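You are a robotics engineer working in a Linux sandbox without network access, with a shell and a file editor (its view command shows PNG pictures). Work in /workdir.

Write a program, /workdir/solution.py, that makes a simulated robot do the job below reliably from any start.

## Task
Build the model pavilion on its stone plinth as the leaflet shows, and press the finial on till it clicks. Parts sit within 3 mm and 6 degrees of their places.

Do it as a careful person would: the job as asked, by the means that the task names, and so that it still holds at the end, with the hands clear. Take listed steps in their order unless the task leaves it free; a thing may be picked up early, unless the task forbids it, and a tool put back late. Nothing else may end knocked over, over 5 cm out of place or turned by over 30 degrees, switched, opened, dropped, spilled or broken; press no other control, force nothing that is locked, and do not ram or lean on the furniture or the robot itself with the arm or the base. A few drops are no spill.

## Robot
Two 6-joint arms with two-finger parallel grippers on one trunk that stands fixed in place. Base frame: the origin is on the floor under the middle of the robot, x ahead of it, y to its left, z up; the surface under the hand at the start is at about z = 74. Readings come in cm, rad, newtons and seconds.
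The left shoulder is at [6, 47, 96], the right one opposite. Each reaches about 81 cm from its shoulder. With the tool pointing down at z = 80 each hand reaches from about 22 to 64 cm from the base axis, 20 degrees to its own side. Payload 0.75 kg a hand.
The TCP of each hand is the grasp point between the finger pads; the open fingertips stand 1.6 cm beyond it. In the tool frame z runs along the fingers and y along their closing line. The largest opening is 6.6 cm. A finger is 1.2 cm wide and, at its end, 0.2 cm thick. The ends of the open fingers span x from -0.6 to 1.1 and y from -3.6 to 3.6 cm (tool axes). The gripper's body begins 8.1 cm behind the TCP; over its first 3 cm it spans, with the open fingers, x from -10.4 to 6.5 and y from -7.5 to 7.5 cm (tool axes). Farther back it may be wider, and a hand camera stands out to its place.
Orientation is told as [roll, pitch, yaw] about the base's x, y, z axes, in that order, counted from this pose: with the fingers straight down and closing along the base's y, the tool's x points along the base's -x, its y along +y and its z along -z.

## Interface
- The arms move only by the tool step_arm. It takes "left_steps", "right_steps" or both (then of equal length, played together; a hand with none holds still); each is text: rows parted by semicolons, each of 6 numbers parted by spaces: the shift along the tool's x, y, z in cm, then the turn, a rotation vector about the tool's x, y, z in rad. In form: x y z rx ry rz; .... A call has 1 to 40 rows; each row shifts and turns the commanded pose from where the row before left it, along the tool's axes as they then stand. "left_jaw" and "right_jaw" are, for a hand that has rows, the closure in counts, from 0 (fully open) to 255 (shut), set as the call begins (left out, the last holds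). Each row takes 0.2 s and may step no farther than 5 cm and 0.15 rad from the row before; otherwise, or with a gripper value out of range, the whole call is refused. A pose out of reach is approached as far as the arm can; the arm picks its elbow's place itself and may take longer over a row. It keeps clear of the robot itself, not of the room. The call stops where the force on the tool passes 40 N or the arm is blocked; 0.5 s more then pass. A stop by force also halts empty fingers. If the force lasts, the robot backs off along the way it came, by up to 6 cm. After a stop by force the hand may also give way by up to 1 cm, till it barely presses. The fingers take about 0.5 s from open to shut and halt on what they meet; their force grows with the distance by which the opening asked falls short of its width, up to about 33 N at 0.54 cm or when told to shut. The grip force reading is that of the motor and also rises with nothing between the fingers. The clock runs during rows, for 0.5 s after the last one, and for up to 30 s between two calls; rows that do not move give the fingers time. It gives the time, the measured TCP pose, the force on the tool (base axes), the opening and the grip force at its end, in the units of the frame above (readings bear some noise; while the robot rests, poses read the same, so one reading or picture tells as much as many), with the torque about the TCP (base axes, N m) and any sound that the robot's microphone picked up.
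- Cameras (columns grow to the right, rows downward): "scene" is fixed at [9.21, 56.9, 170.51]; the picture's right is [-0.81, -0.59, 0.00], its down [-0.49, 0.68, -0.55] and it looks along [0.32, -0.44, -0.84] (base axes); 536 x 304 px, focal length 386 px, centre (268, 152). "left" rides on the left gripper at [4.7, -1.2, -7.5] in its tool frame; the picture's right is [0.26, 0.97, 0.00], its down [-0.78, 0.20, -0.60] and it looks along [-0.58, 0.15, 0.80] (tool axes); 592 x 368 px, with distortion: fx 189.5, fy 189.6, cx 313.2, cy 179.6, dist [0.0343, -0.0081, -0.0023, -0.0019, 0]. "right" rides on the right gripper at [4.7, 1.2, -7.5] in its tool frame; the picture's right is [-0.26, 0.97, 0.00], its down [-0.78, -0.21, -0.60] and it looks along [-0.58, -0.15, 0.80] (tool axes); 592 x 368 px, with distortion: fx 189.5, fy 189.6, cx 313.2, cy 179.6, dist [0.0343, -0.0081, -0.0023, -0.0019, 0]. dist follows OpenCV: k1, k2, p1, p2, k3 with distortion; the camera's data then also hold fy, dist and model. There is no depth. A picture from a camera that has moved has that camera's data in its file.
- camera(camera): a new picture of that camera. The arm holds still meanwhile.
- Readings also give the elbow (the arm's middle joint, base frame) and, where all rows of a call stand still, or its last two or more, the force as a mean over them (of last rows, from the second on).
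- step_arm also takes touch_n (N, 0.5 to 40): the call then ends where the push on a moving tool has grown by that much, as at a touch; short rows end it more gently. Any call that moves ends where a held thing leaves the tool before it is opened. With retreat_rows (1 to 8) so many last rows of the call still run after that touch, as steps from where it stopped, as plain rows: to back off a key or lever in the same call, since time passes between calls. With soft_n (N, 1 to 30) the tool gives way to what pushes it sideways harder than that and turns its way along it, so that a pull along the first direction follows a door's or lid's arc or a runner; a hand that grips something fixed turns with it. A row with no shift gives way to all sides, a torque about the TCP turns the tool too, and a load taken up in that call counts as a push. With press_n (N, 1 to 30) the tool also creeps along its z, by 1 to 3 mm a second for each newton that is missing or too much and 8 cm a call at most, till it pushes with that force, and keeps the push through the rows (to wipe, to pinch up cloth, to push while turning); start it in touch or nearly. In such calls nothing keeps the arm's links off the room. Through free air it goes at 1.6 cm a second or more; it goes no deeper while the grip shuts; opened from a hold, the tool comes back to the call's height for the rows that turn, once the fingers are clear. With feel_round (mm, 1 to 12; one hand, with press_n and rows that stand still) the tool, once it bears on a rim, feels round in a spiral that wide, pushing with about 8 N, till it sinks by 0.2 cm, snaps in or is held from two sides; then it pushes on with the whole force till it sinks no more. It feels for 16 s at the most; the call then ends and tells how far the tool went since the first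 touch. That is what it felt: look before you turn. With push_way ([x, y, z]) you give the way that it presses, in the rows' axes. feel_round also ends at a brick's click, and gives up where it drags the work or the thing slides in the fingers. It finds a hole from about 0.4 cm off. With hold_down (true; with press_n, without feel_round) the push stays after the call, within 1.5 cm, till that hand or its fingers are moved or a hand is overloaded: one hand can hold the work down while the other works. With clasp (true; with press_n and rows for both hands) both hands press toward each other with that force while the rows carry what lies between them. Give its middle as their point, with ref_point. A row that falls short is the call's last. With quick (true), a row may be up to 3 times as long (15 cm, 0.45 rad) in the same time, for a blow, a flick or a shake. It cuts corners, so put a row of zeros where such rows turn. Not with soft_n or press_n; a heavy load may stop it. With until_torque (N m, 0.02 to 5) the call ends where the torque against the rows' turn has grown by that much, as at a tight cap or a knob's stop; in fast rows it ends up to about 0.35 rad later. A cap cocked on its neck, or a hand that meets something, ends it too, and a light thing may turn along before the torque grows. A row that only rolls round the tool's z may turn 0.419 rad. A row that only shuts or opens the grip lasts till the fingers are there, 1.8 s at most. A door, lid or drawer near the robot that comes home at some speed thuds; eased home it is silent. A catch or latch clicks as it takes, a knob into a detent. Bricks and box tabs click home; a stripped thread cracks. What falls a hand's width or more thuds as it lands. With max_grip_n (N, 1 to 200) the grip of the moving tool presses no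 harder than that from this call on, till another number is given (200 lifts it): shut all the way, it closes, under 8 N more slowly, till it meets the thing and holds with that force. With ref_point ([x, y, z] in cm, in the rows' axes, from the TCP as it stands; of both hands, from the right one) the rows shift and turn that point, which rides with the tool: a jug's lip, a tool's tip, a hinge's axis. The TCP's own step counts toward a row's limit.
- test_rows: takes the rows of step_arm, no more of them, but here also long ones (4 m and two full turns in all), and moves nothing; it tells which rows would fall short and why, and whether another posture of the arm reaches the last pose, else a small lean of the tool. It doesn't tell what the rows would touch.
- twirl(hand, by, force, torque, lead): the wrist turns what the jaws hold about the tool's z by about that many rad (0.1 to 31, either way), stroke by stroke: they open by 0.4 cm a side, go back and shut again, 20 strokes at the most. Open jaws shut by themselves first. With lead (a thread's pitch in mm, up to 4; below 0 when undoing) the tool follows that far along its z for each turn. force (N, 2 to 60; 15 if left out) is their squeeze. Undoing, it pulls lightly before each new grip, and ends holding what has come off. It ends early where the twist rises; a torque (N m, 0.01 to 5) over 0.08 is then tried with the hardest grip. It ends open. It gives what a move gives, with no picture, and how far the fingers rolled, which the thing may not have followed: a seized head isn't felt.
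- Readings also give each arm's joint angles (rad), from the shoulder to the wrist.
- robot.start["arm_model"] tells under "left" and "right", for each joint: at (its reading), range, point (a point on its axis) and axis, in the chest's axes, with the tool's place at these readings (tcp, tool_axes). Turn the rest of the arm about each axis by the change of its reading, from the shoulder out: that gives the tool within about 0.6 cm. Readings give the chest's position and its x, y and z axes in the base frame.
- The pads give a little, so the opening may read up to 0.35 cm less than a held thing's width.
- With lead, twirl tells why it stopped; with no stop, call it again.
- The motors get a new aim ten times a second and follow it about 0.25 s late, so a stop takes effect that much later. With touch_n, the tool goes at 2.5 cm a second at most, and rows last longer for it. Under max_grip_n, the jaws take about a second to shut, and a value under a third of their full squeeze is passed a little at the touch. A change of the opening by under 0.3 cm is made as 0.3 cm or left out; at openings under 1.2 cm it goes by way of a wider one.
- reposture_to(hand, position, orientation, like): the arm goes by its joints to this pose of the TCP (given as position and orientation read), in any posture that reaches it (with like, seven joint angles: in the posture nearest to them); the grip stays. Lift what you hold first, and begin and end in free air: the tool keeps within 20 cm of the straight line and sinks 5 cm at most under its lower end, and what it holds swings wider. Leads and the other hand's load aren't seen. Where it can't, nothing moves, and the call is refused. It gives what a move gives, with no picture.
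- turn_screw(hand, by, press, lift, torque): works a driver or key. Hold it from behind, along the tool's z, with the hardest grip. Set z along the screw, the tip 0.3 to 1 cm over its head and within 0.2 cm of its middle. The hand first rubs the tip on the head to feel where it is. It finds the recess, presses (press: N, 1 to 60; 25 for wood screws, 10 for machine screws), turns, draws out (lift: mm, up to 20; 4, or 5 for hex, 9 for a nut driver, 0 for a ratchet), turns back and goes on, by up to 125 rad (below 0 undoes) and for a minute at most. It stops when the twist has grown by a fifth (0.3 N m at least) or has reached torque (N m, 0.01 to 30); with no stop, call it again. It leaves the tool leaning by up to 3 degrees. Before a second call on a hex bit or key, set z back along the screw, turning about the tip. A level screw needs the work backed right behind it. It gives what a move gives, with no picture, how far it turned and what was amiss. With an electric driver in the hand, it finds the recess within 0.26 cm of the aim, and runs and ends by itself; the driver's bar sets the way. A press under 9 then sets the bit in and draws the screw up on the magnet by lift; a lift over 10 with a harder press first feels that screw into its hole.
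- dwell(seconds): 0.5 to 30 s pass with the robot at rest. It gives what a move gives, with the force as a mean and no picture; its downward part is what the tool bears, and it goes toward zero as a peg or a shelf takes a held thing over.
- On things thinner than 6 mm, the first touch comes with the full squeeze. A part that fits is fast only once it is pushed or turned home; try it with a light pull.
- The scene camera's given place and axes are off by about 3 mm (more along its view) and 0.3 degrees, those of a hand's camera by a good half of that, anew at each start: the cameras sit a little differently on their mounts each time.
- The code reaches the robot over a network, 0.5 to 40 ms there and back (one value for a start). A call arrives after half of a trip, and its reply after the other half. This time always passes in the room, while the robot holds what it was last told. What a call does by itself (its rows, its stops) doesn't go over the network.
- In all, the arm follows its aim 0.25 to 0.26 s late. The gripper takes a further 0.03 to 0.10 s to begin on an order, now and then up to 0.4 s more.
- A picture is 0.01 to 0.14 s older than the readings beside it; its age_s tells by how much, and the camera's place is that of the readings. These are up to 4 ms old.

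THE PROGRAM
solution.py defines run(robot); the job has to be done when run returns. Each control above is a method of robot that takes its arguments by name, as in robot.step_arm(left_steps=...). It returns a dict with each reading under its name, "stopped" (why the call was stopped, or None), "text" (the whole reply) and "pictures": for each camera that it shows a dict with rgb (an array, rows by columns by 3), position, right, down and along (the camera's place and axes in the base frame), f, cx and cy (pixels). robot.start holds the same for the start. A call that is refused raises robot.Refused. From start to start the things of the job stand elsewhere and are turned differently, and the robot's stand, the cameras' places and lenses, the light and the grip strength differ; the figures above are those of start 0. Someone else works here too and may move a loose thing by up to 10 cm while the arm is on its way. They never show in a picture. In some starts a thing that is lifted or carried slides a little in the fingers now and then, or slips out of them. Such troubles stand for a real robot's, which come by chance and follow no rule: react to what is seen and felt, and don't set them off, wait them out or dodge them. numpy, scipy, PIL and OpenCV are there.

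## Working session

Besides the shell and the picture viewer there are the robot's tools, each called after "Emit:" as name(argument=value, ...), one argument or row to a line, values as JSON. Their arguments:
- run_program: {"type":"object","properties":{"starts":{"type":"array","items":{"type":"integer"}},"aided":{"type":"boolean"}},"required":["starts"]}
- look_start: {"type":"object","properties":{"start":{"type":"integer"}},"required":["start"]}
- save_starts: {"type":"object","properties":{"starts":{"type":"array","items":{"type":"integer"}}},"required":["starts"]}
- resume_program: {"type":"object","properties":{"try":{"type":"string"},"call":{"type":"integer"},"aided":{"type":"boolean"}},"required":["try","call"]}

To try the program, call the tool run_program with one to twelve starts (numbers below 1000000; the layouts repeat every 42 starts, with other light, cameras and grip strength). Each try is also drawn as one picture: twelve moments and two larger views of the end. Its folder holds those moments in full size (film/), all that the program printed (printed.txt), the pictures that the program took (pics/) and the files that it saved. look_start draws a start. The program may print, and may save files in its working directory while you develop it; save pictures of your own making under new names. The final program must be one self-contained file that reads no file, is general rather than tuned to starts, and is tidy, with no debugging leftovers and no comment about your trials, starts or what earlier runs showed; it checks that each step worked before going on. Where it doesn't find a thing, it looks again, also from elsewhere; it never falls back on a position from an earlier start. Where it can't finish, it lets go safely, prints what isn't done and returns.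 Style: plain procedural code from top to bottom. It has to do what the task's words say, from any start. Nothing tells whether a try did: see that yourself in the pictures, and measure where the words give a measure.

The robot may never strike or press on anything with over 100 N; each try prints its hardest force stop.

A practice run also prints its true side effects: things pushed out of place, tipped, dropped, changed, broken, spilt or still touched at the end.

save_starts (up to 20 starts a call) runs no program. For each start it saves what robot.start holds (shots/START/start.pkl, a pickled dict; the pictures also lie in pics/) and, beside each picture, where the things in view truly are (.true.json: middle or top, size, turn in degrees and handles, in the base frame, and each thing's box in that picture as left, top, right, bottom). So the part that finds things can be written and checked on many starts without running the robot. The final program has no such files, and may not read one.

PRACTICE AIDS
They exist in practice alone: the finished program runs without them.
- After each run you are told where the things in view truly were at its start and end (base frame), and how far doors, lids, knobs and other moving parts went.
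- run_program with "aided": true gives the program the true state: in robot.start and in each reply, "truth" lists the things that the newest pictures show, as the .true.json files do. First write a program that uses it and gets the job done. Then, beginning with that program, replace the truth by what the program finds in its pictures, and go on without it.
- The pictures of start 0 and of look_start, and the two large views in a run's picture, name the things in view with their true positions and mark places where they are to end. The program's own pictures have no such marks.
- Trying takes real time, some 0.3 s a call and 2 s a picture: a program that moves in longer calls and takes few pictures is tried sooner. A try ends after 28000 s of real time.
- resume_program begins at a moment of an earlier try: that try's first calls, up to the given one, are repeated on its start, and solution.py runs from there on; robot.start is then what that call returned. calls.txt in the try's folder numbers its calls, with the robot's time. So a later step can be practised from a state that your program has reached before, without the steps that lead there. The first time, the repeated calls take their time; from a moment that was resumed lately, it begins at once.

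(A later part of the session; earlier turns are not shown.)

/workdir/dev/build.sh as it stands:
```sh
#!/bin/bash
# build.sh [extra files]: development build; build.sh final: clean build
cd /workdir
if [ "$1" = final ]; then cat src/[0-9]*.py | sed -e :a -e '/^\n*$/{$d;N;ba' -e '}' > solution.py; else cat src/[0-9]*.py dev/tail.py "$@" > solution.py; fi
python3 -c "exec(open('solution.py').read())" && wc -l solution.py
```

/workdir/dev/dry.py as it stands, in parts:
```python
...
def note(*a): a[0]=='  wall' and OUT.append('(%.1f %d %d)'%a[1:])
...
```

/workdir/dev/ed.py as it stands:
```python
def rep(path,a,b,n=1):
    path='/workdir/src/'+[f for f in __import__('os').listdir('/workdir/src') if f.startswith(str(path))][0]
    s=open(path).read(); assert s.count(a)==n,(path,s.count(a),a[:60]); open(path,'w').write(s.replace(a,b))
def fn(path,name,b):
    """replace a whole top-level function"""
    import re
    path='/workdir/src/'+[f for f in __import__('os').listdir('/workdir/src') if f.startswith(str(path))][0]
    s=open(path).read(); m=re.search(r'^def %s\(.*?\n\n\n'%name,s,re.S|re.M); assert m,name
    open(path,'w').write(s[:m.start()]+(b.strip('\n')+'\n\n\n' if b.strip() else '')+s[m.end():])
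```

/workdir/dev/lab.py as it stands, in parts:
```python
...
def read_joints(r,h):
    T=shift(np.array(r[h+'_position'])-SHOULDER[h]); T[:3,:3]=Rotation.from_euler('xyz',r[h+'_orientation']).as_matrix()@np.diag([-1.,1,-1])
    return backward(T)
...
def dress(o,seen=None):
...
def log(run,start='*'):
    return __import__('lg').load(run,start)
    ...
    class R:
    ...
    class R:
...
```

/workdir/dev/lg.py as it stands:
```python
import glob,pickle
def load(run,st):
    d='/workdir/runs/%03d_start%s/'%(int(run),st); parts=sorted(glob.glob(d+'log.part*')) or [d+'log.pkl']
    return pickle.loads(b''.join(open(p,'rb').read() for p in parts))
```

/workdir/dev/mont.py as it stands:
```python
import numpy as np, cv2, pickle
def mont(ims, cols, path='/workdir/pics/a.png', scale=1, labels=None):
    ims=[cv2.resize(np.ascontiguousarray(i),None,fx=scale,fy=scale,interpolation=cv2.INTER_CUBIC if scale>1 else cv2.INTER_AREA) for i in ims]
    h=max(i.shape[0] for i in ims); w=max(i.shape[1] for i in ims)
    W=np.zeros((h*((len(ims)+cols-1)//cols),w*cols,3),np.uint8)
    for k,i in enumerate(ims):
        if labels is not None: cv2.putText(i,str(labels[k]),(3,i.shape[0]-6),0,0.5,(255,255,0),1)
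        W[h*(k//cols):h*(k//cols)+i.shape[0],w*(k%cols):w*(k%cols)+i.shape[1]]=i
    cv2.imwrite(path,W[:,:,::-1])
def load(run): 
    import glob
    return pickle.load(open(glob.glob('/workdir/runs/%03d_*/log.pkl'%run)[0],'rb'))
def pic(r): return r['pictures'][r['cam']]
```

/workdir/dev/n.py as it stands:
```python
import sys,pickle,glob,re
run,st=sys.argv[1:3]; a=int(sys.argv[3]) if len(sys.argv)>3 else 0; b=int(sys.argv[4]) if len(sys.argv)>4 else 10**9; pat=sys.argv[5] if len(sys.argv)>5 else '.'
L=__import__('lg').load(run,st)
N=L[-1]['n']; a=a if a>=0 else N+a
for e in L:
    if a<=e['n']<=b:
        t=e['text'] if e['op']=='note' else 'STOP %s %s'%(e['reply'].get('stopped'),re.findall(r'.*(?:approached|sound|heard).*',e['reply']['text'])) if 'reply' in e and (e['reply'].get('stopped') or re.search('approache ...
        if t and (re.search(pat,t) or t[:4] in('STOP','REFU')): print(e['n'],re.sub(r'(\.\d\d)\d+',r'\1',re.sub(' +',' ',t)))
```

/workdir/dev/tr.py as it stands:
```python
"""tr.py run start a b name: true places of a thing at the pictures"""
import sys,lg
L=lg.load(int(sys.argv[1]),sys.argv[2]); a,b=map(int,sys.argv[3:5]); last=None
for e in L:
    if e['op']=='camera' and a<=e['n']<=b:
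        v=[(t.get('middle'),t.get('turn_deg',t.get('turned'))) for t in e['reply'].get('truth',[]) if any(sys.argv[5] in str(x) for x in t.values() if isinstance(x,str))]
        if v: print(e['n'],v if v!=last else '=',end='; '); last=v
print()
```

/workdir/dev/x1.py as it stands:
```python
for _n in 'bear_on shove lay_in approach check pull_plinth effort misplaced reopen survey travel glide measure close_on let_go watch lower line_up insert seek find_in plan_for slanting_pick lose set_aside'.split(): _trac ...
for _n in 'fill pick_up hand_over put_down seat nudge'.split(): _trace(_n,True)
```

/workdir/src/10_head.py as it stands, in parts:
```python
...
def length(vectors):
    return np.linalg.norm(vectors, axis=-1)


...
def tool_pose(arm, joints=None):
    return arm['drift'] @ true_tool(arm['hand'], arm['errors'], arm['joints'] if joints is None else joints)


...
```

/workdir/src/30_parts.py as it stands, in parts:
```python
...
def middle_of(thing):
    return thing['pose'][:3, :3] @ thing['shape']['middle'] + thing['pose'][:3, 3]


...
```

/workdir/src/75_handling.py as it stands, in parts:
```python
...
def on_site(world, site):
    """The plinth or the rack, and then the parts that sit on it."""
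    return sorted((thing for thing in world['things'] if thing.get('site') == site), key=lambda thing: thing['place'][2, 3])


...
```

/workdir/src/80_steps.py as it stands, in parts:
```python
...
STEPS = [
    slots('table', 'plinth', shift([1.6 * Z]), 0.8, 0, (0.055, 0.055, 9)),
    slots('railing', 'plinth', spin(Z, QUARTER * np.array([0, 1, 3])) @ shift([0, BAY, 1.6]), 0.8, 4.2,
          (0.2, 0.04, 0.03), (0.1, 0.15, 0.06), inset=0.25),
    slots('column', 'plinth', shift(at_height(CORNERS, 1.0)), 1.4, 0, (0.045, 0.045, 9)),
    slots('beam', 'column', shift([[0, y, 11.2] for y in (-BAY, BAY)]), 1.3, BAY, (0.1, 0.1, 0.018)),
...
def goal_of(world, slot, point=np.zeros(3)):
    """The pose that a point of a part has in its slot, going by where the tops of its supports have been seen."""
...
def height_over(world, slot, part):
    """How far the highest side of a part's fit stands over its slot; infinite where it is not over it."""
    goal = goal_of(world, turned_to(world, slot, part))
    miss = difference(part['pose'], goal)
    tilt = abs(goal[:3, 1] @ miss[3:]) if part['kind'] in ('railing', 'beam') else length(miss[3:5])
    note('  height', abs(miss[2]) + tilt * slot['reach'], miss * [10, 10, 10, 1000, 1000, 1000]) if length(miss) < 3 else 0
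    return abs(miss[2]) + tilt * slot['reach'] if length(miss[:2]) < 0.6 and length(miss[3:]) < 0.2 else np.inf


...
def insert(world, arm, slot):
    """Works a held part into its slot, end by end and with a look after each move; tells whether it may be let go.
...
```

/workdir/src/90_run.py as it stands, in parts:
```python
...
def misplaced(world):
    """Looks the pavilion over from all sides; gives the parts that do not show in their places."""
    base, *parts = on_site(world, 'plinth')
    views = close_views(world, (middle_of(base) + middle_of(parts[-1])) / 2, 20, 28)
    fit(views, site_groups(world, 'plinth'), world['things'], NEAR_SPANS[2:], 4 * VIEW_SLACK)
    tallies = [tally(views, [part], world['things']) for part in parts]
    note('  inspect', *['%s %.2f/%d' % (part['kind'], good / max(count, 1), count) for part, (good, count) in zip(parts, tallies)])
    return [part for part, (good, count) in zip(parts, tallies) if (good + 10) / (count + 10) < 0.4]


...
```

View /workdir/pics/a.png

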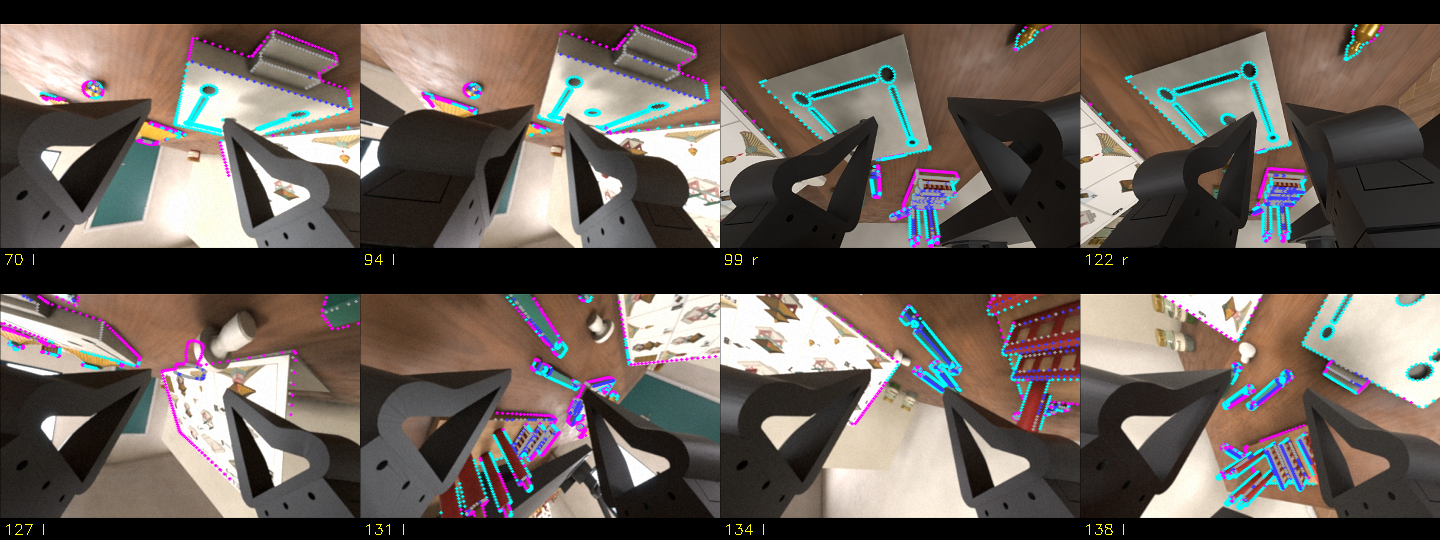

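```bash
cd /workdir/dev; python3 n.py 33 20 945 1120 'pick_up|move_on|lose|seek|grip|approach|put_down|hand_over|watch|insert|check|  height|travel.*False' | cut -c1-130 | uniq
```

```text
946  grip [ 0.22 0.33 -0.13 0.86 -0.99 5.46]
948 approach[943] right large roof@ -> True 0.7s
950 watch[948] right ([1] .) large roof@ -> True 2.0s
952  height 1.84 [ 0.92 3.92 17.98 9.18 1.79 5.81]
952  insert 1 False 0. [ 0.70 3.97 -17.98 9.07 2.30 -5.81]
952  height 1.84 [ 0.92 3.92 17.98 9.18 1.79 5.81]
956  height 1.52 [ 0.79 -1.23 15.08 -2.14 -2.11 -3.48]
956  insert 1 False 0. [ 0.86 -1.18 -15.08 -2.01 -2.23 3.48]
970  height 0.05 [-0.44 0.89 0.43 2.10 -1.12 -0.80]
970 insert[950] right large roof@ -> True 9.8s
975 check[973] large roof@[47. -6.5 85.4] large roof@ -> None 4.2s
975  height 0.58 [ 0.94 3.86 -5.18 10.18 -10.25 11.08]
985 close_on[978] right large roof@[47. -6.6 85.4] 6.60 -> True 0.0s
987 pick_up[975] plan(0.42 right large roof@[46.9 -6.8 88. ]) -> True 0.1s
987  move_on [0.24 inf inf]
987  height 2.09 [-0.18 1.01 20.62 -3.93 5.08 6.42]
990  grip [-0.28 0.28 -0.34 -1.67 -2.29 1.20]
992 approach[987] right large roof@ -> True 0.1s
994 watch[992] right ([1] .) large roof@ -> True 1.9s
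996  height 1.67 [ -1.15 -2.12 16.61 2.04 3.15 -10.01]
996  insert 1 False 0. [ -1.02 -2.19 -16.61 1.85 3.26 10.01]
1014  height 0.07 [-0.49 0.90 0.64 0.36 -2.92 0.55]
1014 insert[994] right large roof@ -> True 2.0s
1019 check[1017] large roof@[47. -6.6 85.8] large roof@ -> None 1.0s
1019  height 0.16 [-0.32 2.20 -0.94 15.70 -3.20 3.08]
1028 close_on[1024] right lantern@[ 36.2 -25.2 74. ] 5.80 -> True 0.0s
1030 pick_up[1019] plan(0.15 right lantern@[ 36.2 -25.2 77.1]) -> True 0.4s
1030  move_on [0.14 inf inf]
1033  grip [-0.46 0.12 -0.37 -7.73 28.42 -3.72 ]
1035 approach[1030] right lantern@ -> True 0.4s
1037 watch[1035] right ([1] .) lantern@ -> True 2.3s
1039  height 1.76 [-0.77 -2.46 17.40 10.01 9.04 6.36]
1039  insert 1 False 0. [ -0.64 -2.49 -17.40 9.49 9.58 -6.36]
1062  height 0.11 [ 0.84 0.63 -1.02 -3.15 2.07 24.61]
1062 insert[1037] right lantern@ -> True 5.1s
1067 check[1065] lantern@[47.1 -6.6 90.1] lantern@ -> None 2.5s
1067  height 0.19 [ 2.06 0.02 -1.89 2.61 1.32 -5.09 ]
1072 lose[1072] small roof@[ 37.8 -42.2 74. ] -> None 0.0s
1072 pick_up[1067] plan(0.21 right small roof@[ 37.8 -42.2 74. ]) -> False 0.6s
1092 seek[1072] small roof@[ 38.3 -49.2 74.1] -> True 3.6s
1101 close_on[1095] right small roof@[ 38.3 -49.2 74.1] 3.95 -> True 0.0s
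1103 pick_up[1092] plan(0.24 right small roof@[ 38.1 -49.3 76.9]) -> True 0.4s
1103  move_on [0.20 inf inf]
1106  grip [ 9.51 0.75 16.77 -43.32 -6.18 -26.17]
1106 approach[1103] right small roof@ -> False 0.5s
1106  move_on [1.07 5.69 inf]
1109  grip [-0.02 -0.01 0.09 -1.48 0.66 1.00]
1111 approach[1106] right small roof@ -> True 0.1s
1111 travel[1111] left [-1.36 0.73 1.21 1.42 1.29 2.3 ] 6.60 -> False 0.2s
1113 watch[1111] right ([1] .) small roof@ -> True 2.7s
1115  height 1.64 [-0.49 2.56 16.31 -4.30 3.87 -8.27]
1115  insert 1 False 0. [ -0.64 2.53 -16.31 -4.51 3.62 8.27]
```

```bash
cd /workdir/dev; cat > /tmp/e.py <<'EOF'
from ed import *
rep(80,"""    note('  height', abs(miss[2]) + tilt * slot['reach'], miss * [10, 10, 10, 1000, 1000, 1000]) if length(miss) < 3 else 0
    return abs(miss[2]) + tilt * slot['reach'] if length(miss[:2]) < 0.6 and length(miss[3:]) < 0.2 else np.inf
""","""    note('  height', miss[2] + tilt * slot['reach'], miss * [10, 10, 10, 1000, 1000, 1000]) if length(miss) < 3 else 0
    over = length(miss[:2]) < 0.6 and miss[2] > -0.7 and length(miss[3:]) < 0.2
    return miss[2] + tilt * slot['reach'] if over else np.inf
""")
rep(90,"""    \"\"\"Looks the pavilion over from all sides; gives the parts that do not show in their places.\"\"\"
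    base, *parts = on_site(world, 'plinth')
""","""    \"\"\"Looks the pavilion over from all sides; gives the parts that should show in their places and do not.\"\"\"
    base, *parts = (thing for thing in on_site(world, 'plinth') if thing['kind'] != 'beam')
""")
rep(90,"(good + 10) / (count + 10) < 0.4]","(good + 10) / (count + 10) < 0.33]")
EOF
python3 -c "import sys; sys.path.insert(0,'.'); exec(open('/tmp/e.py').read())"; ls /workdir/runs/033_start26 | head -20; ls /workdir/runs/033_start26/film; ls /workdir/runs/033_start26/pics | tail -4; python3 - <<'EOF'
import lg
for st in ('19','26','20'):
    L=lg.load(33,st); C=[e for e in L if e['op']=='camera']; print(st,sum(bool(e['reply'].get('truth')) for e in C),len(C)); t=[e for e in C if e['reply'].get('truth')]
    if t: print(t[-1]['n'],str(t[-1]['reply']['truth'][0])[:300])
EOF
```

```text
calls.txt
film
film.png
log.part00
log.part01
log.part02
pics
printed.txt
solution.py
00_0s.png
01_46s.png
02_100s.png
03_164s.png
04_262s.png
05_404s.png
06_627s.png
07_812s.png
08_1017s.png
09_1192s.png
10_1469s.png
11_1769s.png
995_left.json
995_left.png
996_right.json
996_right.png
19 269 269
1297 {'name': 'stone plinth', 'centre': [55.4, -14.6, 75.2], 'size': [16.4, 18.6, 2.4], 'yaw': -4.0, 'tilt': 0, 'foot_top_z': [74.0, 76.4]}
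26 220 248
1250 {'name': 'stone plinth', 'centre': [51.5, -2.9, 75.2], 'size': [16.4, 18.6, 2.4], 'yaw': -7.0, 'tilt': 0, 'foot_top_z': [74.0, 76.4]}
20 80 250
1221 {'name': 'stone plinth', 'centre': [48.2, -6.6, 75.2], 'size': [16.4, 18.6, 2.4], 'yaw': 87.0, 'tilt': 0, 'foot_top_z': [74.0, 76.4]}
```

```bash
cd /workdir/dev; sed -i "s/t.get('middle'),t.get('turn_deg',t.get('turned'))/t['centre'],t['yaw'],t['tilt']/" tr.py; cat > off.py <<'EOF'
"""off.py runs: last true offsets (mm, plinth axes) of the upper parts from the table's axis"""
import sys,glob,re,numpy as np,lg
for run in map(int,sys.argv[1:]):
  for d in sorted(glob.glob('/workdir/runs/%03d_start*'%run)):
    st=re.search(r'start(\d+)',d)[1]
    try: L=lg.load(run,st)
    except Exception: continue
    T={}
    for e in L:
        if e['op']=='camera':
            for t in e['reply'].get('truth') or []: T[t['name']]=t
    if 'model table' not in T: continue
    y=np.radians(T['stone plinth']['yaw']); c=np.array(T['model table']['centre'][:2]); c2=np.array(T['stone plinth']['centre'][:2])+1.1*np.array([-np.sin(y),np.cos(y)]); c=(c+c2)/2; R=np.array([[np.cos(y),np.sin(y)],[-np.sin(y),np.cos(y)]])
    print(run,st,*['%s %s z%.1f y%d t%d'%(k.split()[0][:2]+k.split()[-1][:2],(10*R@(T[k]['centre'][:2]-c)).round(1),T[k]['centre'][2],(T[k]['yaw']-np.degrees(y)+45)%90-45,T[k]['tilt']) for k in('large pavilion roof','pavilion lantern','small pavilion roof','roof finial') if k in T and T[k]['centre'][2]>86],sep=' | ')
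EOF
python3 off.py 31 33
```

```text
31 | 1 | laro [0.1 0.1] z88.5 y-1 t0 | pala [0.1 0.1] z92.2 y-1 t0 | smro [-0.9  0.3] z96.1 y-1 t0 | rofi [-0.9  0.3] z99.7 y-16 t0
31 | 15 | laro [0.3 0.1] z88.5 y-1 t0
31 | 18
31 | 19
31 | 20
31 | 4 | laro [0.6 1.1] z88.5 y0 t0 | pala [1.5 0.8] z92.2 y0 t0 | smro [ 1.2 -0.1] z96.1 y-1 t0
33 | 19 | laro [-0.4 -0. ] z88.5 y-1 t0 | pala [-0.4 -0. ] z92.2 y-1 t0 | smro [-0.5  1. ] z96.1 y-1 t0
33 | 20 | laro [-0.8  1. ] z88.5 y0 t0 | pala [-1.8  0.9] z92.2 y0 t0 | smro [-1.8  0.9] z96.1 y0 t0 | rofi [-1.8  0.9] z99.7 y-1 t0
33 | 21 | laro [0.4 1. ] z88.4 y0 t0 | pala [-0.5  1.4] z92.1 y0 t0 | smro [-0.5  1.4] z96.1 y0 t0 | rofi [-0.5  1.4] z99.7 y-12 t0
33 | 26 | laro [0.7 1.1] z88.5 y0 t0 | pala [1.7 1.3] z92.1 y0 t0 | smro [1.7 1.3] z96.1 y0 t0
```

```bash
cd /workdir/dev; python3 dry.py 19 | cut -c1-400; ./build.sh dev/x1.py
```

```text
19 (inf 0 -50)u(0.4 3 15)vu(inf 0 -50)u(0.4 3 10)vu ta47:pdpavi. ra105:pavssi.Npavssi. ra196:pavsi.Npavssi. ra280:pavssi. co330:pavi. co371:pavi. co417:pavi. co459:pavi.k co525: be525:phavi. be581:phavi. be637:phavvsi.n be721:phavvsi.n la811:pavi. la849:pavi. sm888:pavi. fi927:pavi. 974 [-2.111 -1.419] 67s
2244 solution.py
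```

Emit:
run_program(
  starts=[22,23,24,25,27,28,29,30],
  aided=true,
)

```text
start 22: the program ran to its end; ended at 1574 s after 1046 calls; force stops 0; side effects: none; picture: runs/034_start22/film.png
truly, at the start (base frame, cm): 
truly, at the end (base frame, cm): stone plinth middle [43.6, -8.0, 75.2], turned 147.0 degrees; pavilion column middle [44.7, -16.5, 80.7], turned 162.0 degrees; pavilion column middle [35.4, -10.6, 80.7], turned -18.0 degrees; pavilion railing middle [40.1, -13.5, 77.7], turned 147.0 degrees; large pavilion roof middle [43.1, -9.0, 88.5], turned 57.0 degrees; small pavilion roof middle [43.2, -9.0, 96.1], turned 57.0 degrees; roof finial middle [43.2, -9.0, 99.7], turned 163.0 degrees
The pavilion is built.
calls 1046 pictures 222 cpu 159 real 1984

start 23: the program ran to its end; ended at 1773 s after 1168 calls; force stops 0; side effects: none; picture: runs/034_start23/film.png
truly, at the start (base frame, cm): 
truly, at the end (base frame, cm): stone plinth middle [46.2, -7.6, 75.2], turned 22.0 degrees; pavilion column middle [38.6, -3.6, 80.7], turned 23.0 degrees; pavilion column middle [52.9, -9.6, 80.7], turned 142.0 degrees; pavilion column middle [42.7, -13.8, 80.7], turned 143.0 degrees; pavilion railing middle [40.7, -8.7, 77.7], turned 112.0 degrees; pavilion railing middle [43.7, -1.5, 77.7], turned 22.0 degrees; pavilion railing middle [50.8, -4.5, 77.7], turned -68.0 degrees; large pavilion roof middle [45.8, -6.6, 88.4], turned 22.0 degrees; pavilion lantern middle [45.8, -6.6, 92.1], turned 22.0 degrees; small pavilion roof middle [45.8, -6.6, 96.1], turned 113.0 degrees; roof finial middle [45.8, -6.6, 99.7], turned 145.0 degrees
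The pavilion is built.
calls 1168 pictures 243 cpu 175 real 2171

start 24: the program ran to its end; ended at 2156 s after 1342 calls; force stops 0; side effects: none; picture: runs/034_start24/film.png
truly, at the start (base frame, cm): 
truly, at the end (base frame, cm): stone plinth middle [40.9, -5.5, 75.2], turned -164.0 degrees; pavilion column middle [48.0, -10.4, 80.7], turned -179.0 degrees; pavilion column middle [37.5, -13.4, 80.7], turned -154.0 degrees; pavilion column middle [34.4, -2.8, 80.7], turned 138.0 degrees; pavilion column middle [45.0, 0.3, 80.7], turned 136.0 degrees; pavilion railing middle [36.0, -8.2, 77.7], turned 106.0 degrees; pavilion railing middle [42.7, -11.9, 77.7], turned -163.0 degrees; pavilion railing middle [46.5, -5.0, 77.7], turned -74.0 degrees; large pavilion roof middle [41.2, -6.7, 88.5], turned -164.0 degrees; pavilion lantern middle [41.2, -6.7, 92.2], turned 106.0 degrees; small pavilion roof middle [41.3, -6.7, 96.1], turned -164.0 degrees; roof finial middle [41.3, -6.6, 99.7], turned -73.0 degrees
The pavilion is built.
calls 1342 pictures 270 cpu 201 real 2436

start 25: the program ran to its end; ended at 1779 s after 1131 calls; force stops 0; side effects: none; picture: runs/034_start25/film.png
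truly, at the start (base frame, cm): 
truly, at the end (base frame, cm): stone plinth middle [40.0, -3.1, 75.2], turned -94.0 degrees; pavilion column middle [46.1, -9.1, 80.7], turned -4.0 degrees; pavilion column middle [36.0, 2.7, 80.7], turned -140.0 degrees; pavilion column middle [35.1, -8.3, 80.7], turned -34.0 degrees; pavilion column middle [47.0, 1.8, 80.7], turned -154.0 degrees; pavilion railing middle [40.6, -8.7, 77.7], turned -4.0 degrees; pavilion railing middle [41.4, 2.2, 77.7], turned -4.0 degrees; pavilion beam middle [46.6, -3.7, 85.9], turned -94.0 degrees; large pavilion roof middle [41.2, -3.2, 88.5], turned -94.0 degrees; pavilion lantern middle [41.2, -3.2, 92.1], turned -95.0 degrees; small pavilion roof middle [41.3, -3.2, 96.1], turned 85.0 degrees; roof finial middle [41.3, -3.2, 99.7], turned -67.0 degrees
The pavilion is built.
calls 1131 pictures 238 cpu 198 real 2153

start 27: the program ran to its end; ended at 1543 s after 1009 calls; force stops 0; side effects: none; picture: runs/034_start27/film.png
truly, at the start (base frame, cm): 
truly, at the end (base frame, cm): stone plinth middle [34.1, -8.3, 75.2], turned 118.0 degrees; pavilion column middle [35.4, -1.4, 80.7], turned 61.0 degrees; pavilion column middle [40.6, -11.1, 80.7], turned 13.0 degrees; pavilion railing middle [35.7, -13.7, 77.7], turned 28.0 degrees; model table middle [33.2, -8.9, 77.5], turned -13.0 degrees; pavilion beam middle [30.5, -4.0, 85.9], turned -151.0 degrees; pavilion beam middle [35.8, -13.7, 85.9], turned -151.0 degrees; large pavilion roof middle [33.2, -8.7, 88.5], turned -61.0 degrees; pavilion lantern middle [33.2, -8.7, 92.2], turned -151.0 degrees; small pavilion roof middle [33.3, -8.7, 96.1], turned 119.0 degrees; roof finial middle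 [33.3, -8.7, 99.7], turned -62.0 degrees
The pavilion is built.
calls 1009 pictures 207 cpu 171 real 1947

start 28: the program ran to its end; ended at 1775 s after 1177 calls; force stops 0; side effects: none; picture: runs/034_start28/film.png
truly, at the start (base frame, cm): 
truly, at the end (base frame, cm): stone plinth middle [43.4, 2.8, 75.2], turned -41.0 degrees; pavilion column middle [51.9, 4.2, 80.7], turned 139.0 degrees; pavilion column middle [36.4, 3.1, 80.7], turned -115.0 degrees; pavilion column middle [43.6, 11.4, 80.7], turned 49.0 degrees; pavilion railing middle [48.3, 0.0, 77.7], turned 49.0 degrees; pavilion railing middle [39.9, 7.2, 77.7], turned 49.0 degrees; pavilion railing middle [47.7, 7.8, 77.7], turned -41.0 degrees; model table middle [44.2, 3.6, 77.5], turned -79.0 degrees; pavilion beam middle [40.6, -0.5, 85.9], turned 139.0 degrees; large pavilion roof middle [44.2, 3.5, 88.5], turned -131.0 degrees; pavilion lantern middle [44.2, 3.6, 92.1], turned -41.0 degrees; small pavilion roof middle [44.2, 3.6, 96.1], turned 49.0 degrees; roof finial middle [44.2, 3.6, 99.7], turned -174.0 degrees; parts holder middle [32.1, 36.0, 74.9], turned -100.0 degrees
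The pavilion is built.
calls 1177 pictures 250 cpu 169 real 2118

start 29: the program ran to its end; ended at 2083 s after 1259 calls; force stops 0; side effects: none; picture: runs/034_start29/film.png
truly, at the start (base frame, cm): 
truly, at the end (base frame, cm): stone plinth middle [47.0, -1.9, 75.2], turned -85.0 degrees; pavilion column middle [54.0, -6.8, 80.7], turned -119.0 degrees; pavilion column middle [42.1, 3.2, 80.7], turned -160.0 degrees; pavilion column middle [43.1, -7.7, 80.7], turned 9.0 degrees; pavilion railing middle [48.5, -7.3, 77.7], turned 5.0 degrees; pavilion railing middle [53.5, -1.4, 77.7], turned 95.0 degrees; model table middle [48.1, -1.8, 77.5], turned -156.0 degrees; pavilion beam middle [47.7, 3.7, 85.8], turned 5.0 degrees; pavilion beam middle [48.6, -7.3, 85.9], turned -175.0 degrees; large pavilion roof middle [48.1, -1.8, 88.5], turned 5.0 degrees; pavilion lantern middle [48.2, -1.7, 92.1], turned -85.0 degrees; small pavilion roof middle [48.1, -1.7, 96.1], turned 5.0 degrees; roof finial middle [48.1, -1.7, 99.7], turned -85.0 degrees
The pavilion is built.
calls 1259 pictures 273 cpu 207 real 2418

start 30: the program ran to its end; ended at 1440 s after 966 calls; force stops 0; side effects: none; picture: runs/034_start30/film.png
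truly, at the start (base frame, cm): 
truly, at the end (base frame, cm): stone plinth middle [36.8, -4.4, 75.2], turned -100.0 degrees; pavilion column middle [44.3, -0.1, 80.7], turned -41.0 degrees; pavilion column middle [33.5, 1.9, 80.7], turned 36.0 degrees; pavilion column middle [42.4, -10.9, 80.7], turned 34.0 degrees; pavilion column middle [31.5, -9.0, 80.7], turned 33.0 degrees; pavilion railing middle [36.9, -10.0, 77.7], turned 170.0 degrees; pavilion railing middle [38.9, 0.9, 77.7], turned 169.0 degrees; model table middle [37.9, -4.6, 77.5], turned 157.0 degrees; pavilion beam middle [37.0, -9.9, 85.9], turned 169.0 degrees; large pavilion roof middle [38.0, -4.6, 88.5], turned -101.0 degrees; pavilion lantern middle [38.0, -4.6, 92.1], turned -11.0 degrees; small pavilion roof middle [38.0, -4.5, 96.1], turned -101.0 degrees; roof finial middle [38.0, -4.5, 99.7], turned -177.0 degrees
The pavilion is built.
calls 966 pictures 205 cpu 153 real 1828
```

```bash
cd /workdir/dev; cp -r /workdir/src /tmp/src_034; python3 s.py 34; python3 off.py 34 | sed 's/ z[0-9.]*//g; s/ t0//g'
```

```text
22| ta66:pv. ra107:phwss. ra170:pwss. ra222:phwss. co289:pv. co354:pv. co408:phTv. co465:pv. be537:pv. be580:pv. be622:phwvv.nn be758:pw^wv.n la848:pv. la887:pv. sm931:pv. fi972:pv<snap>_. 
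23| ta67:pv. ra107:pwss. ra153:phw^wss. ra232:phwss. co305:pv. co355:phv. co424:pv. co471:phv. be559:phv. be628:phv. be683:pw^w^wv.n be811:pwv.n la907:pv. la947:pv. sm1000:pv. fi1051:LPkp.v<snap>_. 
24| ta67:!kpv. ra167:pwss. ra218:phwss. ra288:pws. co337:pv. co384:phv. co445:pv^v. co516:pv^v^v. be669:pv. be709:phv^v. be799:pwv.n be887:LPkLPkLPkphwvv.n la1137:pv. la1177:pv. sm1223:pv. fi1262:pv<snap>_. 
25| ta67:pv. ra110:pwss. ra158:pw^w. ra222:phwss. co292:pv. co350:pv. co398:pv. co451:pv. be523:pv. be566:LPkphv. be677:pwv.n be757:phwv.n la870:pv. la909:pv. sm949:pv. fi992:pI.I.I.I.v<snap>_. 
27| ta67:pv. ra113:pws. ra168:pwss. ra214:phwss. co282:pv. co343:pTv. co388:pv. co433:pv^v. be546:pv. be586:pv. be625:pTwv.n be705:pHhwv.n la808:pv. la847:pv. sm891:pv. fi932:pv<snap>_. 
28| ta66:LPkpv^v. ra160:phwss.n ra247:pwss. ra296:pw^wss. co362:pv. co412:pv. co466:pv. co508:pv. be577:pv. be620:pv. be661:phw^wv^wvv.n be831:pTwvv.n la904:pv. la949:!kpv. sm1051:pv. fi1097:pv<snap>_. 
29| ta66:LPkLPkLPkpv. ra250:pwss. ra296:pws. ra341:phwss. co418:pv^v. co488:phv^v. co601:pv. co643:pv. be709:pv. be753:phv. be813:pwv.n be892:phwv.nnn la1026:pv^^v. la1098:pv. sm1143:pv. fi1182:pv<snap>_. 
30| ta67:pv. ra115:pwss. ra164:pwss. ra216:pwss. co261:pv. co306:pv. co355:pv. co415:pv^v. be511:pv. be550:pv. be592:pwv.n be679:phwv.n la769:pv. la807:pv. sm847:pv. fi892:pv<snap>_. 
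34 | 22 | laro [-1.3  0.2] y0 | pala [-0.8 -0.6] y0 | smro [-2.2 -0.3] y0
34 | 23 | laro [-0.2 -0.6] y0 | pala [-0.2 -0.6] y0 | smro [-0.2 -0.6] y1
34 | 24 | laro [0.3 1.2] y0 | pala [0.3 1.2] y0 | smro [-0.6  1.4] y0
34 | 25 | laro [0.  1.5] y0 | pala [0.  1.5] y-1 | smro [-0.1  2.5] y-1 | rofi [-0.1  2.5] y27
34 | 27 | laro [ 1.2 -1.1] y1 | pala [ 1.2 -1.1] y1 | smro [ 0.8 -1.9] y0
34 | 28 | laro [ 1.1 -0.6] y0 | pala [0.4 0.1] y0 | smro [0.4 0.1] y0
34 | 29 | laro [-0.  0.] y0 | pala [-0.9  1.1] y0 | smro [-1.   0.1] y0
34 | 30 | laro [-0.1  1.1] y-1 | pala [-0.1  1.1] y-1 | smro [-1.1  0.9] y-1 | rofi [-1.1  0.9] y13
```

```bash
cd /workdir/dev; cat > ax.py <<'EOF'
exec(open('/workdir/dev/lab.py').read())
def note(*a): pass
NM={'lantern':'large pavilion roof','small roof':'pavilion lantern','finial':'small pavilion roof'}
OWN={'large roof':'large pavilion roof','lantern':'pavilion lantern','small roof':'small pavilion roof'}
A=[];B=[]
for run in map(int,sys.argv[1:]):
  for d in sorted(glob.glob('/workdir/runs/%03d_start*'%run)):
    st=int(re.search(r'start(\d+)',d)[1]); L=log(run,st); T={}; w=None; o=''
    for e in L:
        if e['op']=='camera':
            for t in e['reply'].get('truth') or []: T[t['name']]=t
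        if e['op']=='fit': lastw=e['world']
        if e['op']!='note': continue
        t=e['text']
        if t.startswith('  lower') and w is None: w=lastw; T0=dict(T)
        m=re.match(r'insert\[(\d+)\] (\w+) ([a-z ]+)@',t)
        if m and w:
            if m[3] in NM and NM[m[3]] in T0 and 'stone plinth' in T0:
                w=dress(w); s=[s[0] for s in STEPS if s[0]['kind']==m[3]][0]; seen=10*(goal_of(w,s)-w['plinth']['pose']@s['place'])[:2,3]
                y=np.radians(T0['stone plinth']['yaw']); c=np.array(T0['stone plinth']['centre'][:2])+1.1*np.array([-np.sin(y),np.cos(y)]); c=(c+T0.get('model table',{'centre':c})['centre'][:2])/2
                tr=10*(T0[NM[m[3]]]['centre'][:2]-c)
                if length(tr)<9: A.append(np.r_[seen,tr]); o+=' %s %s~%s'%(m[3][:2],seen.round(1),tr.round(1))
            w=None
    if 'small pavilion roof' in T: o+=' end %s'%(10*(T['small pavilion roof']['centre'][:2]-c)).round(1)
    print(st,o)
A=np.array(A); print(A.mean(0),A.std(0),(A[:,:2]-A[:,2:]).std(0),np.corrcoef(A[:,:2].ravel(),A[:,2:].ravel())[0,1])
EOF
python3 ax.py 33 34
```

```text
19  la [0.1 0.2]~[-0.4 -1. ] sm [0.3 0.4]~[-0.4  0. ] fi [ 0.3 -0.1]~[0.6 0. ] end [-0.4  1. ]
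20  la [-0.2  0.8]~[-1.  -0.8] sm [-0.4 -0.4]~[-1.  -0.8] fi [-0.2  0.6]~[-0.  -1.8] end [-1.  -1.8]
21  la [ 0.  -0.1]~[ 0.1 -1.1] sm [ 1.1 -0.4]~[ 0.1 -1.1] fi [ 0.2 -0.4]~[ 1.1 -1.1] end [ 1.1 -1.1]
26  la [-0.1  0.2]~[0.8 1. ] sm [-0.3  0.6]~[0.8 1. ] fi [0.6 0.3]~[1.8 2. ] end [1.8 1. ]
22  la [-0.2 -0.3]~[-0.  -0.9] sm [ 0.  -0.5]~[ 1.  -0.9] fi [ 0.2 -0.3]~[ 1.  -0.9] end [ 2.  -0.9]
23  la [0.8 0.8]~[ 0.1 -0.6] sm [-0.4  0.6]~[0.1 0.4] fi [-0.5 -0.1]~[ 0.1 -1.6] end [ 0.1 -0.6]
24  la [ 0.5 -0.2]~[-0.  -1.2] sm [-0.4 -0.8]~[-0.  -1.2] fi [-0.6  0.3]~[-0.  -0.2] end [ 1.  -1.2]
25  la [1.  0.2]~[ 1.5 -1.1] sm [0.8 0.8]~[ 0.5 -1.1] fi [0.  0.3]~[ 1.5 -0.1] end [ 2.5 -0.1]
27  la [-0.8  1.9]~[0.4 1.6] sm [-0.3  1.2]~[-0.6  1.6] fi [0.2 0.1]~[0.4 1.6] end [1.4 1.6]
28  la [0.1 0.1]~[ 0.4 -1.2] sm [-0.5 -0.2]~[-0.6 -0.2] fi [-0. -0.]~[ 0.4 -1.2] end [ 0.4 -0.2]
29  la [0.8 0.8]~[0. 0.] sm [0.7 0.7]~[1. 1.] fi [ 0.3 -0.2]~[0. 0.] end [0. 1.]
30  la [ 0.9 -0.7]~[ 1.1 -0. ] sm [ 0.6 -0.4]~[ 2.1 -0. ] fi [ 0.6 -0. ]~[1.1 1. ] end [1.1 1. ]
[ 0.138  0.168  0.383 -0.239] [0.486 0.554 0.731 1.002] [0.67  0.907] 0.4081253368613488
```

```bash
cd /workdir/dev; cat > ax2.py <<'EOF'
exec(open('/workdir/dev/lab.py').read())
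def note(*a): pass
for run in map(int,sys.argv[1:]):
  for d in sorted(glob.glob('/workdir/runs/%03d_start*'%run)):
    st=int(re.search(r'start(\d+)',d)[1]); L=log(run,st); T={}; o=''; R={}
    for e in L:
        if e['op']=='camera':
            for t in e['reply'].get('truth') or []: T[t['name']]=t
        if e['op']=='step_arm': R[e['n']]=e['reply']
        if e['op']=='fit': lastw=e['world']
        if e['op']!='note': continue
        m=re.match(r'bear_on\[(\d+)\] (\w+) \[-0. -0. -1',e['text'])
        if m: b=int(m[1]); h=m[2]; w=dress(lastw); c=e['n']
        m=re.match(r'let_go\[(\d+)\]',e['text'])
        if m: g=int(m[1])
    if 'small pavilion roof' not in T: continue
    a=w['arms'][h]; goal=w['plinth']['pose']@STEPS[-1][0]['place']
    f=lambda n:(10*(tool_pose(a,read_joints(R[n],h))@a['grip']-goal)[:3,3]).round(1)
    y=np.radians(T['stone plinth']['yaw']); cc=np.array(T['stone plinth']['centre'][:2])+1.1*np.array([-np.sin(y),np.cos(y)]); cc=(cc+T.get('model table',{'centre':cc})['centre'][:2])/2
    we=dress(L[-1]['state'][0]); sr=[t for t in we['things'] if t['kind']=='small roof'][0]
    print(st,h[0],'before',f(max(n for n in R if n<=b)),'click',f(c-1),'release',f(max(n for n in R if n<=g)),'true end',(10*(T['small pavilion roof']['centre'][:2]-cc)).round(1),'inspect',(10*(middle_of(sr)-we['plinth']['pose'][:3,3])[:2]).round(1))
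EOF
python3 ax2.py 33 34
```

```text
19 r before [1.2 1.5 0. ] click [  4.1  -0.4 -14.3] release [  4.4  -0.3 -14.1] true end [-0.4  1. ] inspect [-0.5 -0. ]
20 r before [-0.6 -0.8  1.8] click [-0.1  1.1 -3.3] release [-0.4  1.3 -3. ] true end [-1.  -1.8] inspect [-0.8 -1.5]
21 r before [-0.7 -0.7  1.5] click [ 1.3  0.  -1.4] release [ 1.1 -0.  -1.3] true end [ 1.1 -1.1] inspect [ 1.  -0.6]
26 r before [ 0.9 -0.5  1.9] click [ 0.1  0.1 -0.2] release [-0.4 -0.4  0.1] true end [1.8 1. ] inspect [0.8 0.7]
22 r before [ 1.7 -0.   2.2] click [ 2.   1.8 -2.3] release [ 2.1  2.  -1.8] true end [ 2.  -0.9] inspect [0.1 0.1]
23 r before [-0.5 -0.9  2.5] click [ 0.8  0.3 -2.2] release [ 1.1  0.6 -2.2] true end [ 0.1 -0.6] inspect [ 0.3 -0.2]
24 r before [-1.5 -0.5  1.5] click [-0.1  0.9 -1.1] release [0.2 1.1 0.2] true end [ 1.  -1.2] inspect [ 0.2 -0.5]
25 r before [-0.5 -0.7  2.1] click [1.2 0.2 0.2] release [1.8 0.2 0.8] true end [ 2.5 -0.1] inspect [1.6 0.5]
27 r before [0.8 0.3 2.1] click [ 3.1  1.5 -1.3] release [ 3.   1.5 -0.8] true end [1.4 1.6] inspect [0.8 2.1]
28 r before [0.8 1.  1.6] click [ 1.6  1.1 -1.1] release [ 1.4  2.  -1. ] true end [ 0.4 -0.2] inspect [-0.6  0.4]
29 r before [-0.8  1.4  2.5] click [1.1 2.  0.6] release [0.2 2.  1.2] true end [0. 1.] inspect [-0.3  0.6]
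30 r before [1.  2.4 2. ] click [ 1.2  3.9 -0.9] release [ 1.2  3.7 -0.5] true end [1.1 1. ] inspect [0.  0.6]
```

```bash
cd /workdir/dev; python3 n.py 34 24 67 85 | grep -v trial | cut -c1-260 | head -20; echo; python3 n.py 34 28 949 965 | grep -v trial | cut -c1-260 | tail -12; echo; python3 n.py 34 24 887 1030 'pick_up|seek|measure|find_in' | cut -c1-140; echo;  python3 n.py 34 29 66 215 'pick_up|seek|measure|find_in' | cut -c1-140; echo; python3 n.py 34 25 992 1100 'pick_up|move_on|measure|grip' | cut -c1-140
```

```text
67 survey[0] -> True 19.5s
67 plan_for[67] [1] -> plan(0.25 left table@[53. 12.1 74. ]) 0.2s
67 plan_for[67] [3] -> plan(0.79 left railing@[37.5 11.9 75. ]) 0.3s
67 plan_for[67] [2] -> plan(2.61 left railing@[37.8 16.3 75. ]) 1.8s
67 plan_for[67] [1] -> plan(1.73 left railing@[38.2 20.8 75. ]) 0.1s
67 plan_for[67] [4] -> plan(0.28 left column@[35.8 26.2 74.5]) 1.4s
67 plan_for[67] [3] -> plan(2.33 left column@[41.8 31.4 74.5]) 2.5s
67 plan_for[67] [2] -> plan(0.28 left column@[36.2 31.8 74.5]) 0.8s
67 plan_for[67] [1] -> plan(1.64 left column@[41.3 25.8 74.5]) 0.5s
67 plan_for[67] [4] -> plan(1.24 left beam@[51.3 23.5 74. ]) 0.2s
67 plan_for[67] [3] -> plan(2.48 left beam@[28.9 27.5 74. ]) 2.0s
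67 plan_for[67] [2] -> plan(1.27 left beam@[56.8 30.5 75.4]) 0.1s
67 slanting_pick[67] [1] {} -> plan(3.53 left beam@[63.7 18.1 75.4]) 0.1s
67 plan_for[67] [1] -> plan(3.53 left beam@[63.7 18.1 75.4]) 0.6s
67 plan_for[67] [1] -> plan(0.25 right large roof@[ 47.7 -31.4 74. ]) 0.1s
67 slanting_pick[67] [1] {} -> plan(3.58 left lantern@[57.8 0.6 74. ]) 0.1s
67 plan_for[67] [1] -> plan(3.58 left lantern@[57.8 0.6 74. ]) 0.6s
67 plan_for[67] [1] -> plan(0.21 right small roof@[ 44.5 -53.6 74. ]) 0.3s
67 plan_for[67] [1] -> plan(0.55 right finial@[ 32.9 -37.7 75.1]) 0.2s
67 effort[67] -> 22.99 11.8s

949 plan_for[949] [1] 0.00 -> plan(0.30 right lantern@[27.3 -1.8 74. ]) 0.1s
952 travel[949] left [ 0. -0.35 1.75 0. 1.45 0. ] -> True 0.2s
954 travel[949] right [ 0.85 0.44 1.94 1.03 0.62 -1.75] 6.60 -> True 0.4s
955 measure[954] -> [0.79 1. ] 0.1s
956 glide[955] right 0.60 5.80 -> True 0.0s
957 glide[956] right 0.30 -> True 0.0s
958 glide[957] right 0.17 -> True 0.0s
959 close_on[955] right lantern@[27.3 -1.8 74. ] 5.80 -> True 0.0s
960 glide[959] right -> True 0.0s
961 STOP stopped in row 5 (right hand): the held thing left the tool; the commanded pose is now the measured one []
963 travel[961] right [ 0. -0.35 1.75 0. 1.45 0. ] -> True 0.1s
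965 travel[961] left [-0.79 0.76 0.79 -0.74 1.71 -2.85] 6.60 -> True 0.4s

887 measure[885] -> [0.85 0.88 0.8 ] 0.9s
892 measure[891] -> [0.99 1. ] 0.1s
905 pick_up[887] plan(3.54 left beam@[63.6 18.1 75.4]) -> False 0.5s
926 find_in[926] [6] beam@[63.6 18.1 75.4] [18] 18 -> (beam@[63.6 18.3 74.8] 0.75) 4.1s
938 find_in[938] [8] beam@[63.6 18.3 74.8] [18] 12 -> (beam@[63.1 18.7 75.2] 0.76) 1.5s
938 seek[905] beam@[63.1 18.7 75.2] -> True 8.6s
942 measure[941] -> [0.43 1. ] 0.2s
952 STOP None ['left hand out of reach, approached as far as the arm can: row 1 (row 1: the arm is stretched; short by 0.0 cm and 0.05 rad)'
955 pick_up[938] plan(13.61 left beam@[63.1 18.8 75.2]) -> False 0.6s
966 find_in[966] [3] beam@[63.1 18.8 75.2] [18] 18 -> (beam@[63.3 18.4 74.8] 0.76) 1.1s
975 find_in[975] [6] beam@[63.3 18.4 74.8] [18] 12 -> (beam@[62.5 18.5 75.5] 0.63) 3.8s
975 seek[955] beam@[62.5 18.5 75.5] -> True 6.9s
979 measure[978] -> [0.56 1. ] 0.1s
987 pick_up[975] plan(4.54 left beam@[62.6 18.5 75.5]) -> False 0.5s
1009 find_in[1009] [6] beam@[62.6 18.5 75.5] [18] 18 -> (beam@[63.1 18.4 75.4] 0.72) 4.2s
1021 find_in[1021] [8] beam@[63.1 18.4 75.4] [18] 12 -> (beam@[63.5 18.3 74.8] 0.83) 1.1s
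1021 seek[987] beam@[63.5 18.3 74.8] -> True 8.2s
1024 measure[1023] -> [0.79 1. ] 0.1s
1030 pick_up[1021] plan(3.34 left beam@[65.5 18.8 77.7]) -> True 0.3s

69 measure[68] -> [0.26 1. ] 0.2s
69 pick_up[66] plan(0.26 left table@[43.9 11.3 74. ]) -> False 0.4s
90 find_in[90] [6] table@[43.9 11.3 74. ] [18] 18 -> (table@[43.9 11.4 73.9] 0.87) 1.2s
113 find_in[113] [8] table@[43.9 11.4 73.9] [18] 12 -> (table@[43.9 11.3 74. ] 0.84) 1.1s
113 seek[69] table@[43.9 11.3 74. ] -> True 6.0s
118 measure[117] -> [0.21 1. ] 0.2s
118 pick_up[113] plan(0.27 left table@[43.9 11.4 74. ]) -> False 0.6s
139 find_in[139] [6] table@[43.9 11.4 74. ] [18] 18 -> (table@[43.9 11.3 74. ] 0.86) 1.2s
163 find_in[163] [8] table@[43.9 11.3 74. ] [18] 12 -> (table@[43.9 11.3 74. ] 0.83) 1.1s
163 seek[118] table@[43.9 11.3 74. ] -> True 6.1s
168 measure[167] -> [0.28 1. ] 0.3s
168 pick_up[163] plan(0.35 left table@[44. 11.8 74. ]) -> False 0.6s
189 find_in[189] [6] table@[44. 11.8 74. ] [18] 18 -> (table@[43.9 11.4 74. ] 0.87) 1.3s
212 find_in[212] [8] table@[43.9 11.4 74. ] [18] 12 -> (table@[43.9 11.4 74. ] 0.93) 1.2s
212 seek[168] table@[43.9 11.4 74. ] -> True 6.4s

992 measure[990] -> [0.77 0.64 1. ] 2.0s
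997 measure[996] -> [0.96 1. ] 0.0s
1008 pick_up[992] plan(0.54 right finial@[ 28. -35.8 77.6]) -> True 0.5s
1008  move_on [0.12 inf inf]
1011 measure[1010] -> [0.44 1. ] 0.1s
1011  grip [0. 0. 0. 0. 0. 0.]
1017 measure[1015] -> [0.22 0.81 0.92] 6.0s
1020  move_on [0.76 inf inf]
1023 measure[1022] -> [0.41 1. ] 0.2s
1023  grip [0. 0. 0. 0. 0. 0.]
1029 measure[1027] -> [0.23 0.82 0.88] 6.3s
1032  move_on [1.28 inf inf]
1038 measure[1037] -> [0.38 1. ] 0.2s
1038  grip [0. 0. 0. 0. 0. 0.]
1044 measure[1042] -> [0.32 0.81 0.89] 4.1s
1046  move_on [2.66 inf inf]
1052 measure[1051] -> [0.38 1. ] 0.2s
1052  grip [0. 0. 0. 0. 0. 0.]
1058 measure[1056] -> [0.32 0.74 0.89] 4.2s
1060  move_on [2.89 inf inf]
1066 measure[1065] -> [0.52 1. ] 0.1s
1066  grip [ -0.29 -1.94 4.29 -23.25 -87.00 -89.29]
1072 measure[1070] -> [0.48 0.78 0.9 ] 2.7s
1075 measure[1073] -> [0.67 0.73 0.79] 0.7s
1078 measure[1076] -> [0.79 0.76 0.75] 0.7s
1093 measure[1091] -> [0.76 0.87 0.75] 0.7s
1098 STOP None ['heard: snap']
```

```bash
cd /workdir/dev; python3 show.py 34:29 69 pre 118 post 34:25 997 1011 1016 1017 1066 1071 1077 1078 34:24 892 942; python3 n.py 34 24 892 905 | cut -c1-200;  python3 n.py 34 24 979 987 | cut -c1-200 | grep -v trial; python3 n.py 34 25 997 1008 | cut -c1-200
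```

```text
892 measure[891] -> [0.99 1. ] 0.1s
893 glide[892] left 0.60 5.70 -> True 0.0s
894 glide[893] left 0.30 -> True 0.0s
900 glide[894] left 0.17 -> False 0.0s
904 glide[901] left -> True 0.0s
905 glide[904] left -> True 0.0s
905 let_go[900] left 5.70 -> None 0.0s
905 close_on[892] left beam@[63.6 18.1 75.4] 5.70 -> False 0.0s
905 lose[905] beam@[63.6 18.1 75.4] -> None 0.0s
905 pick_up[887] plan(3.54 left beam@[63.6 18.1 75.4]) -> False 0.5s
979 measure[978] -> [0.56 1. ] 0.1s
980 glide[979] left 0.60 3.20 -> True 0.0s
981 glide[980] left 0.30 -> True 0.0s
982 glide[981] left 0.17 -> True 0.0s
986 glide[984] left -> True 0.0s
987 glide[986] left -> True 0.0s
987 let_go[983] left 3.20 -> None 0.0s
987 close_on[979] left beam@[62.6 18.5 75.5] 3.20 -> False 0.0s
987 lose[987] beam@[62.6 18.5 75.5] -> None 0.0s
987 pick_up[975] plan(4.54 left beam@[62.6 18.5 75.5]) -> False 0.5s
997 measure[996] -> [0.96 1. ] 0.0s
998 glide[997] right 0.60 2.93 -> True 0.0s
999 glide[998] right 0.30 -> True 0.0s
1005 glide[999] right 0.17 -> True 0.0s
1006 close_on[997] right finial@[ 28.1 -35.8 75.1] 2.93 -> True 0.0s
1007 glide[1006] right -> True 0.0s
1008 glide[1007] right -> True 0.0s
1008 pick_up[992] plan(0.54 right finial@[ 28. -35.8 77.6]) -> True 0.5s
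1008  move_on [0.12 inf inf]
```

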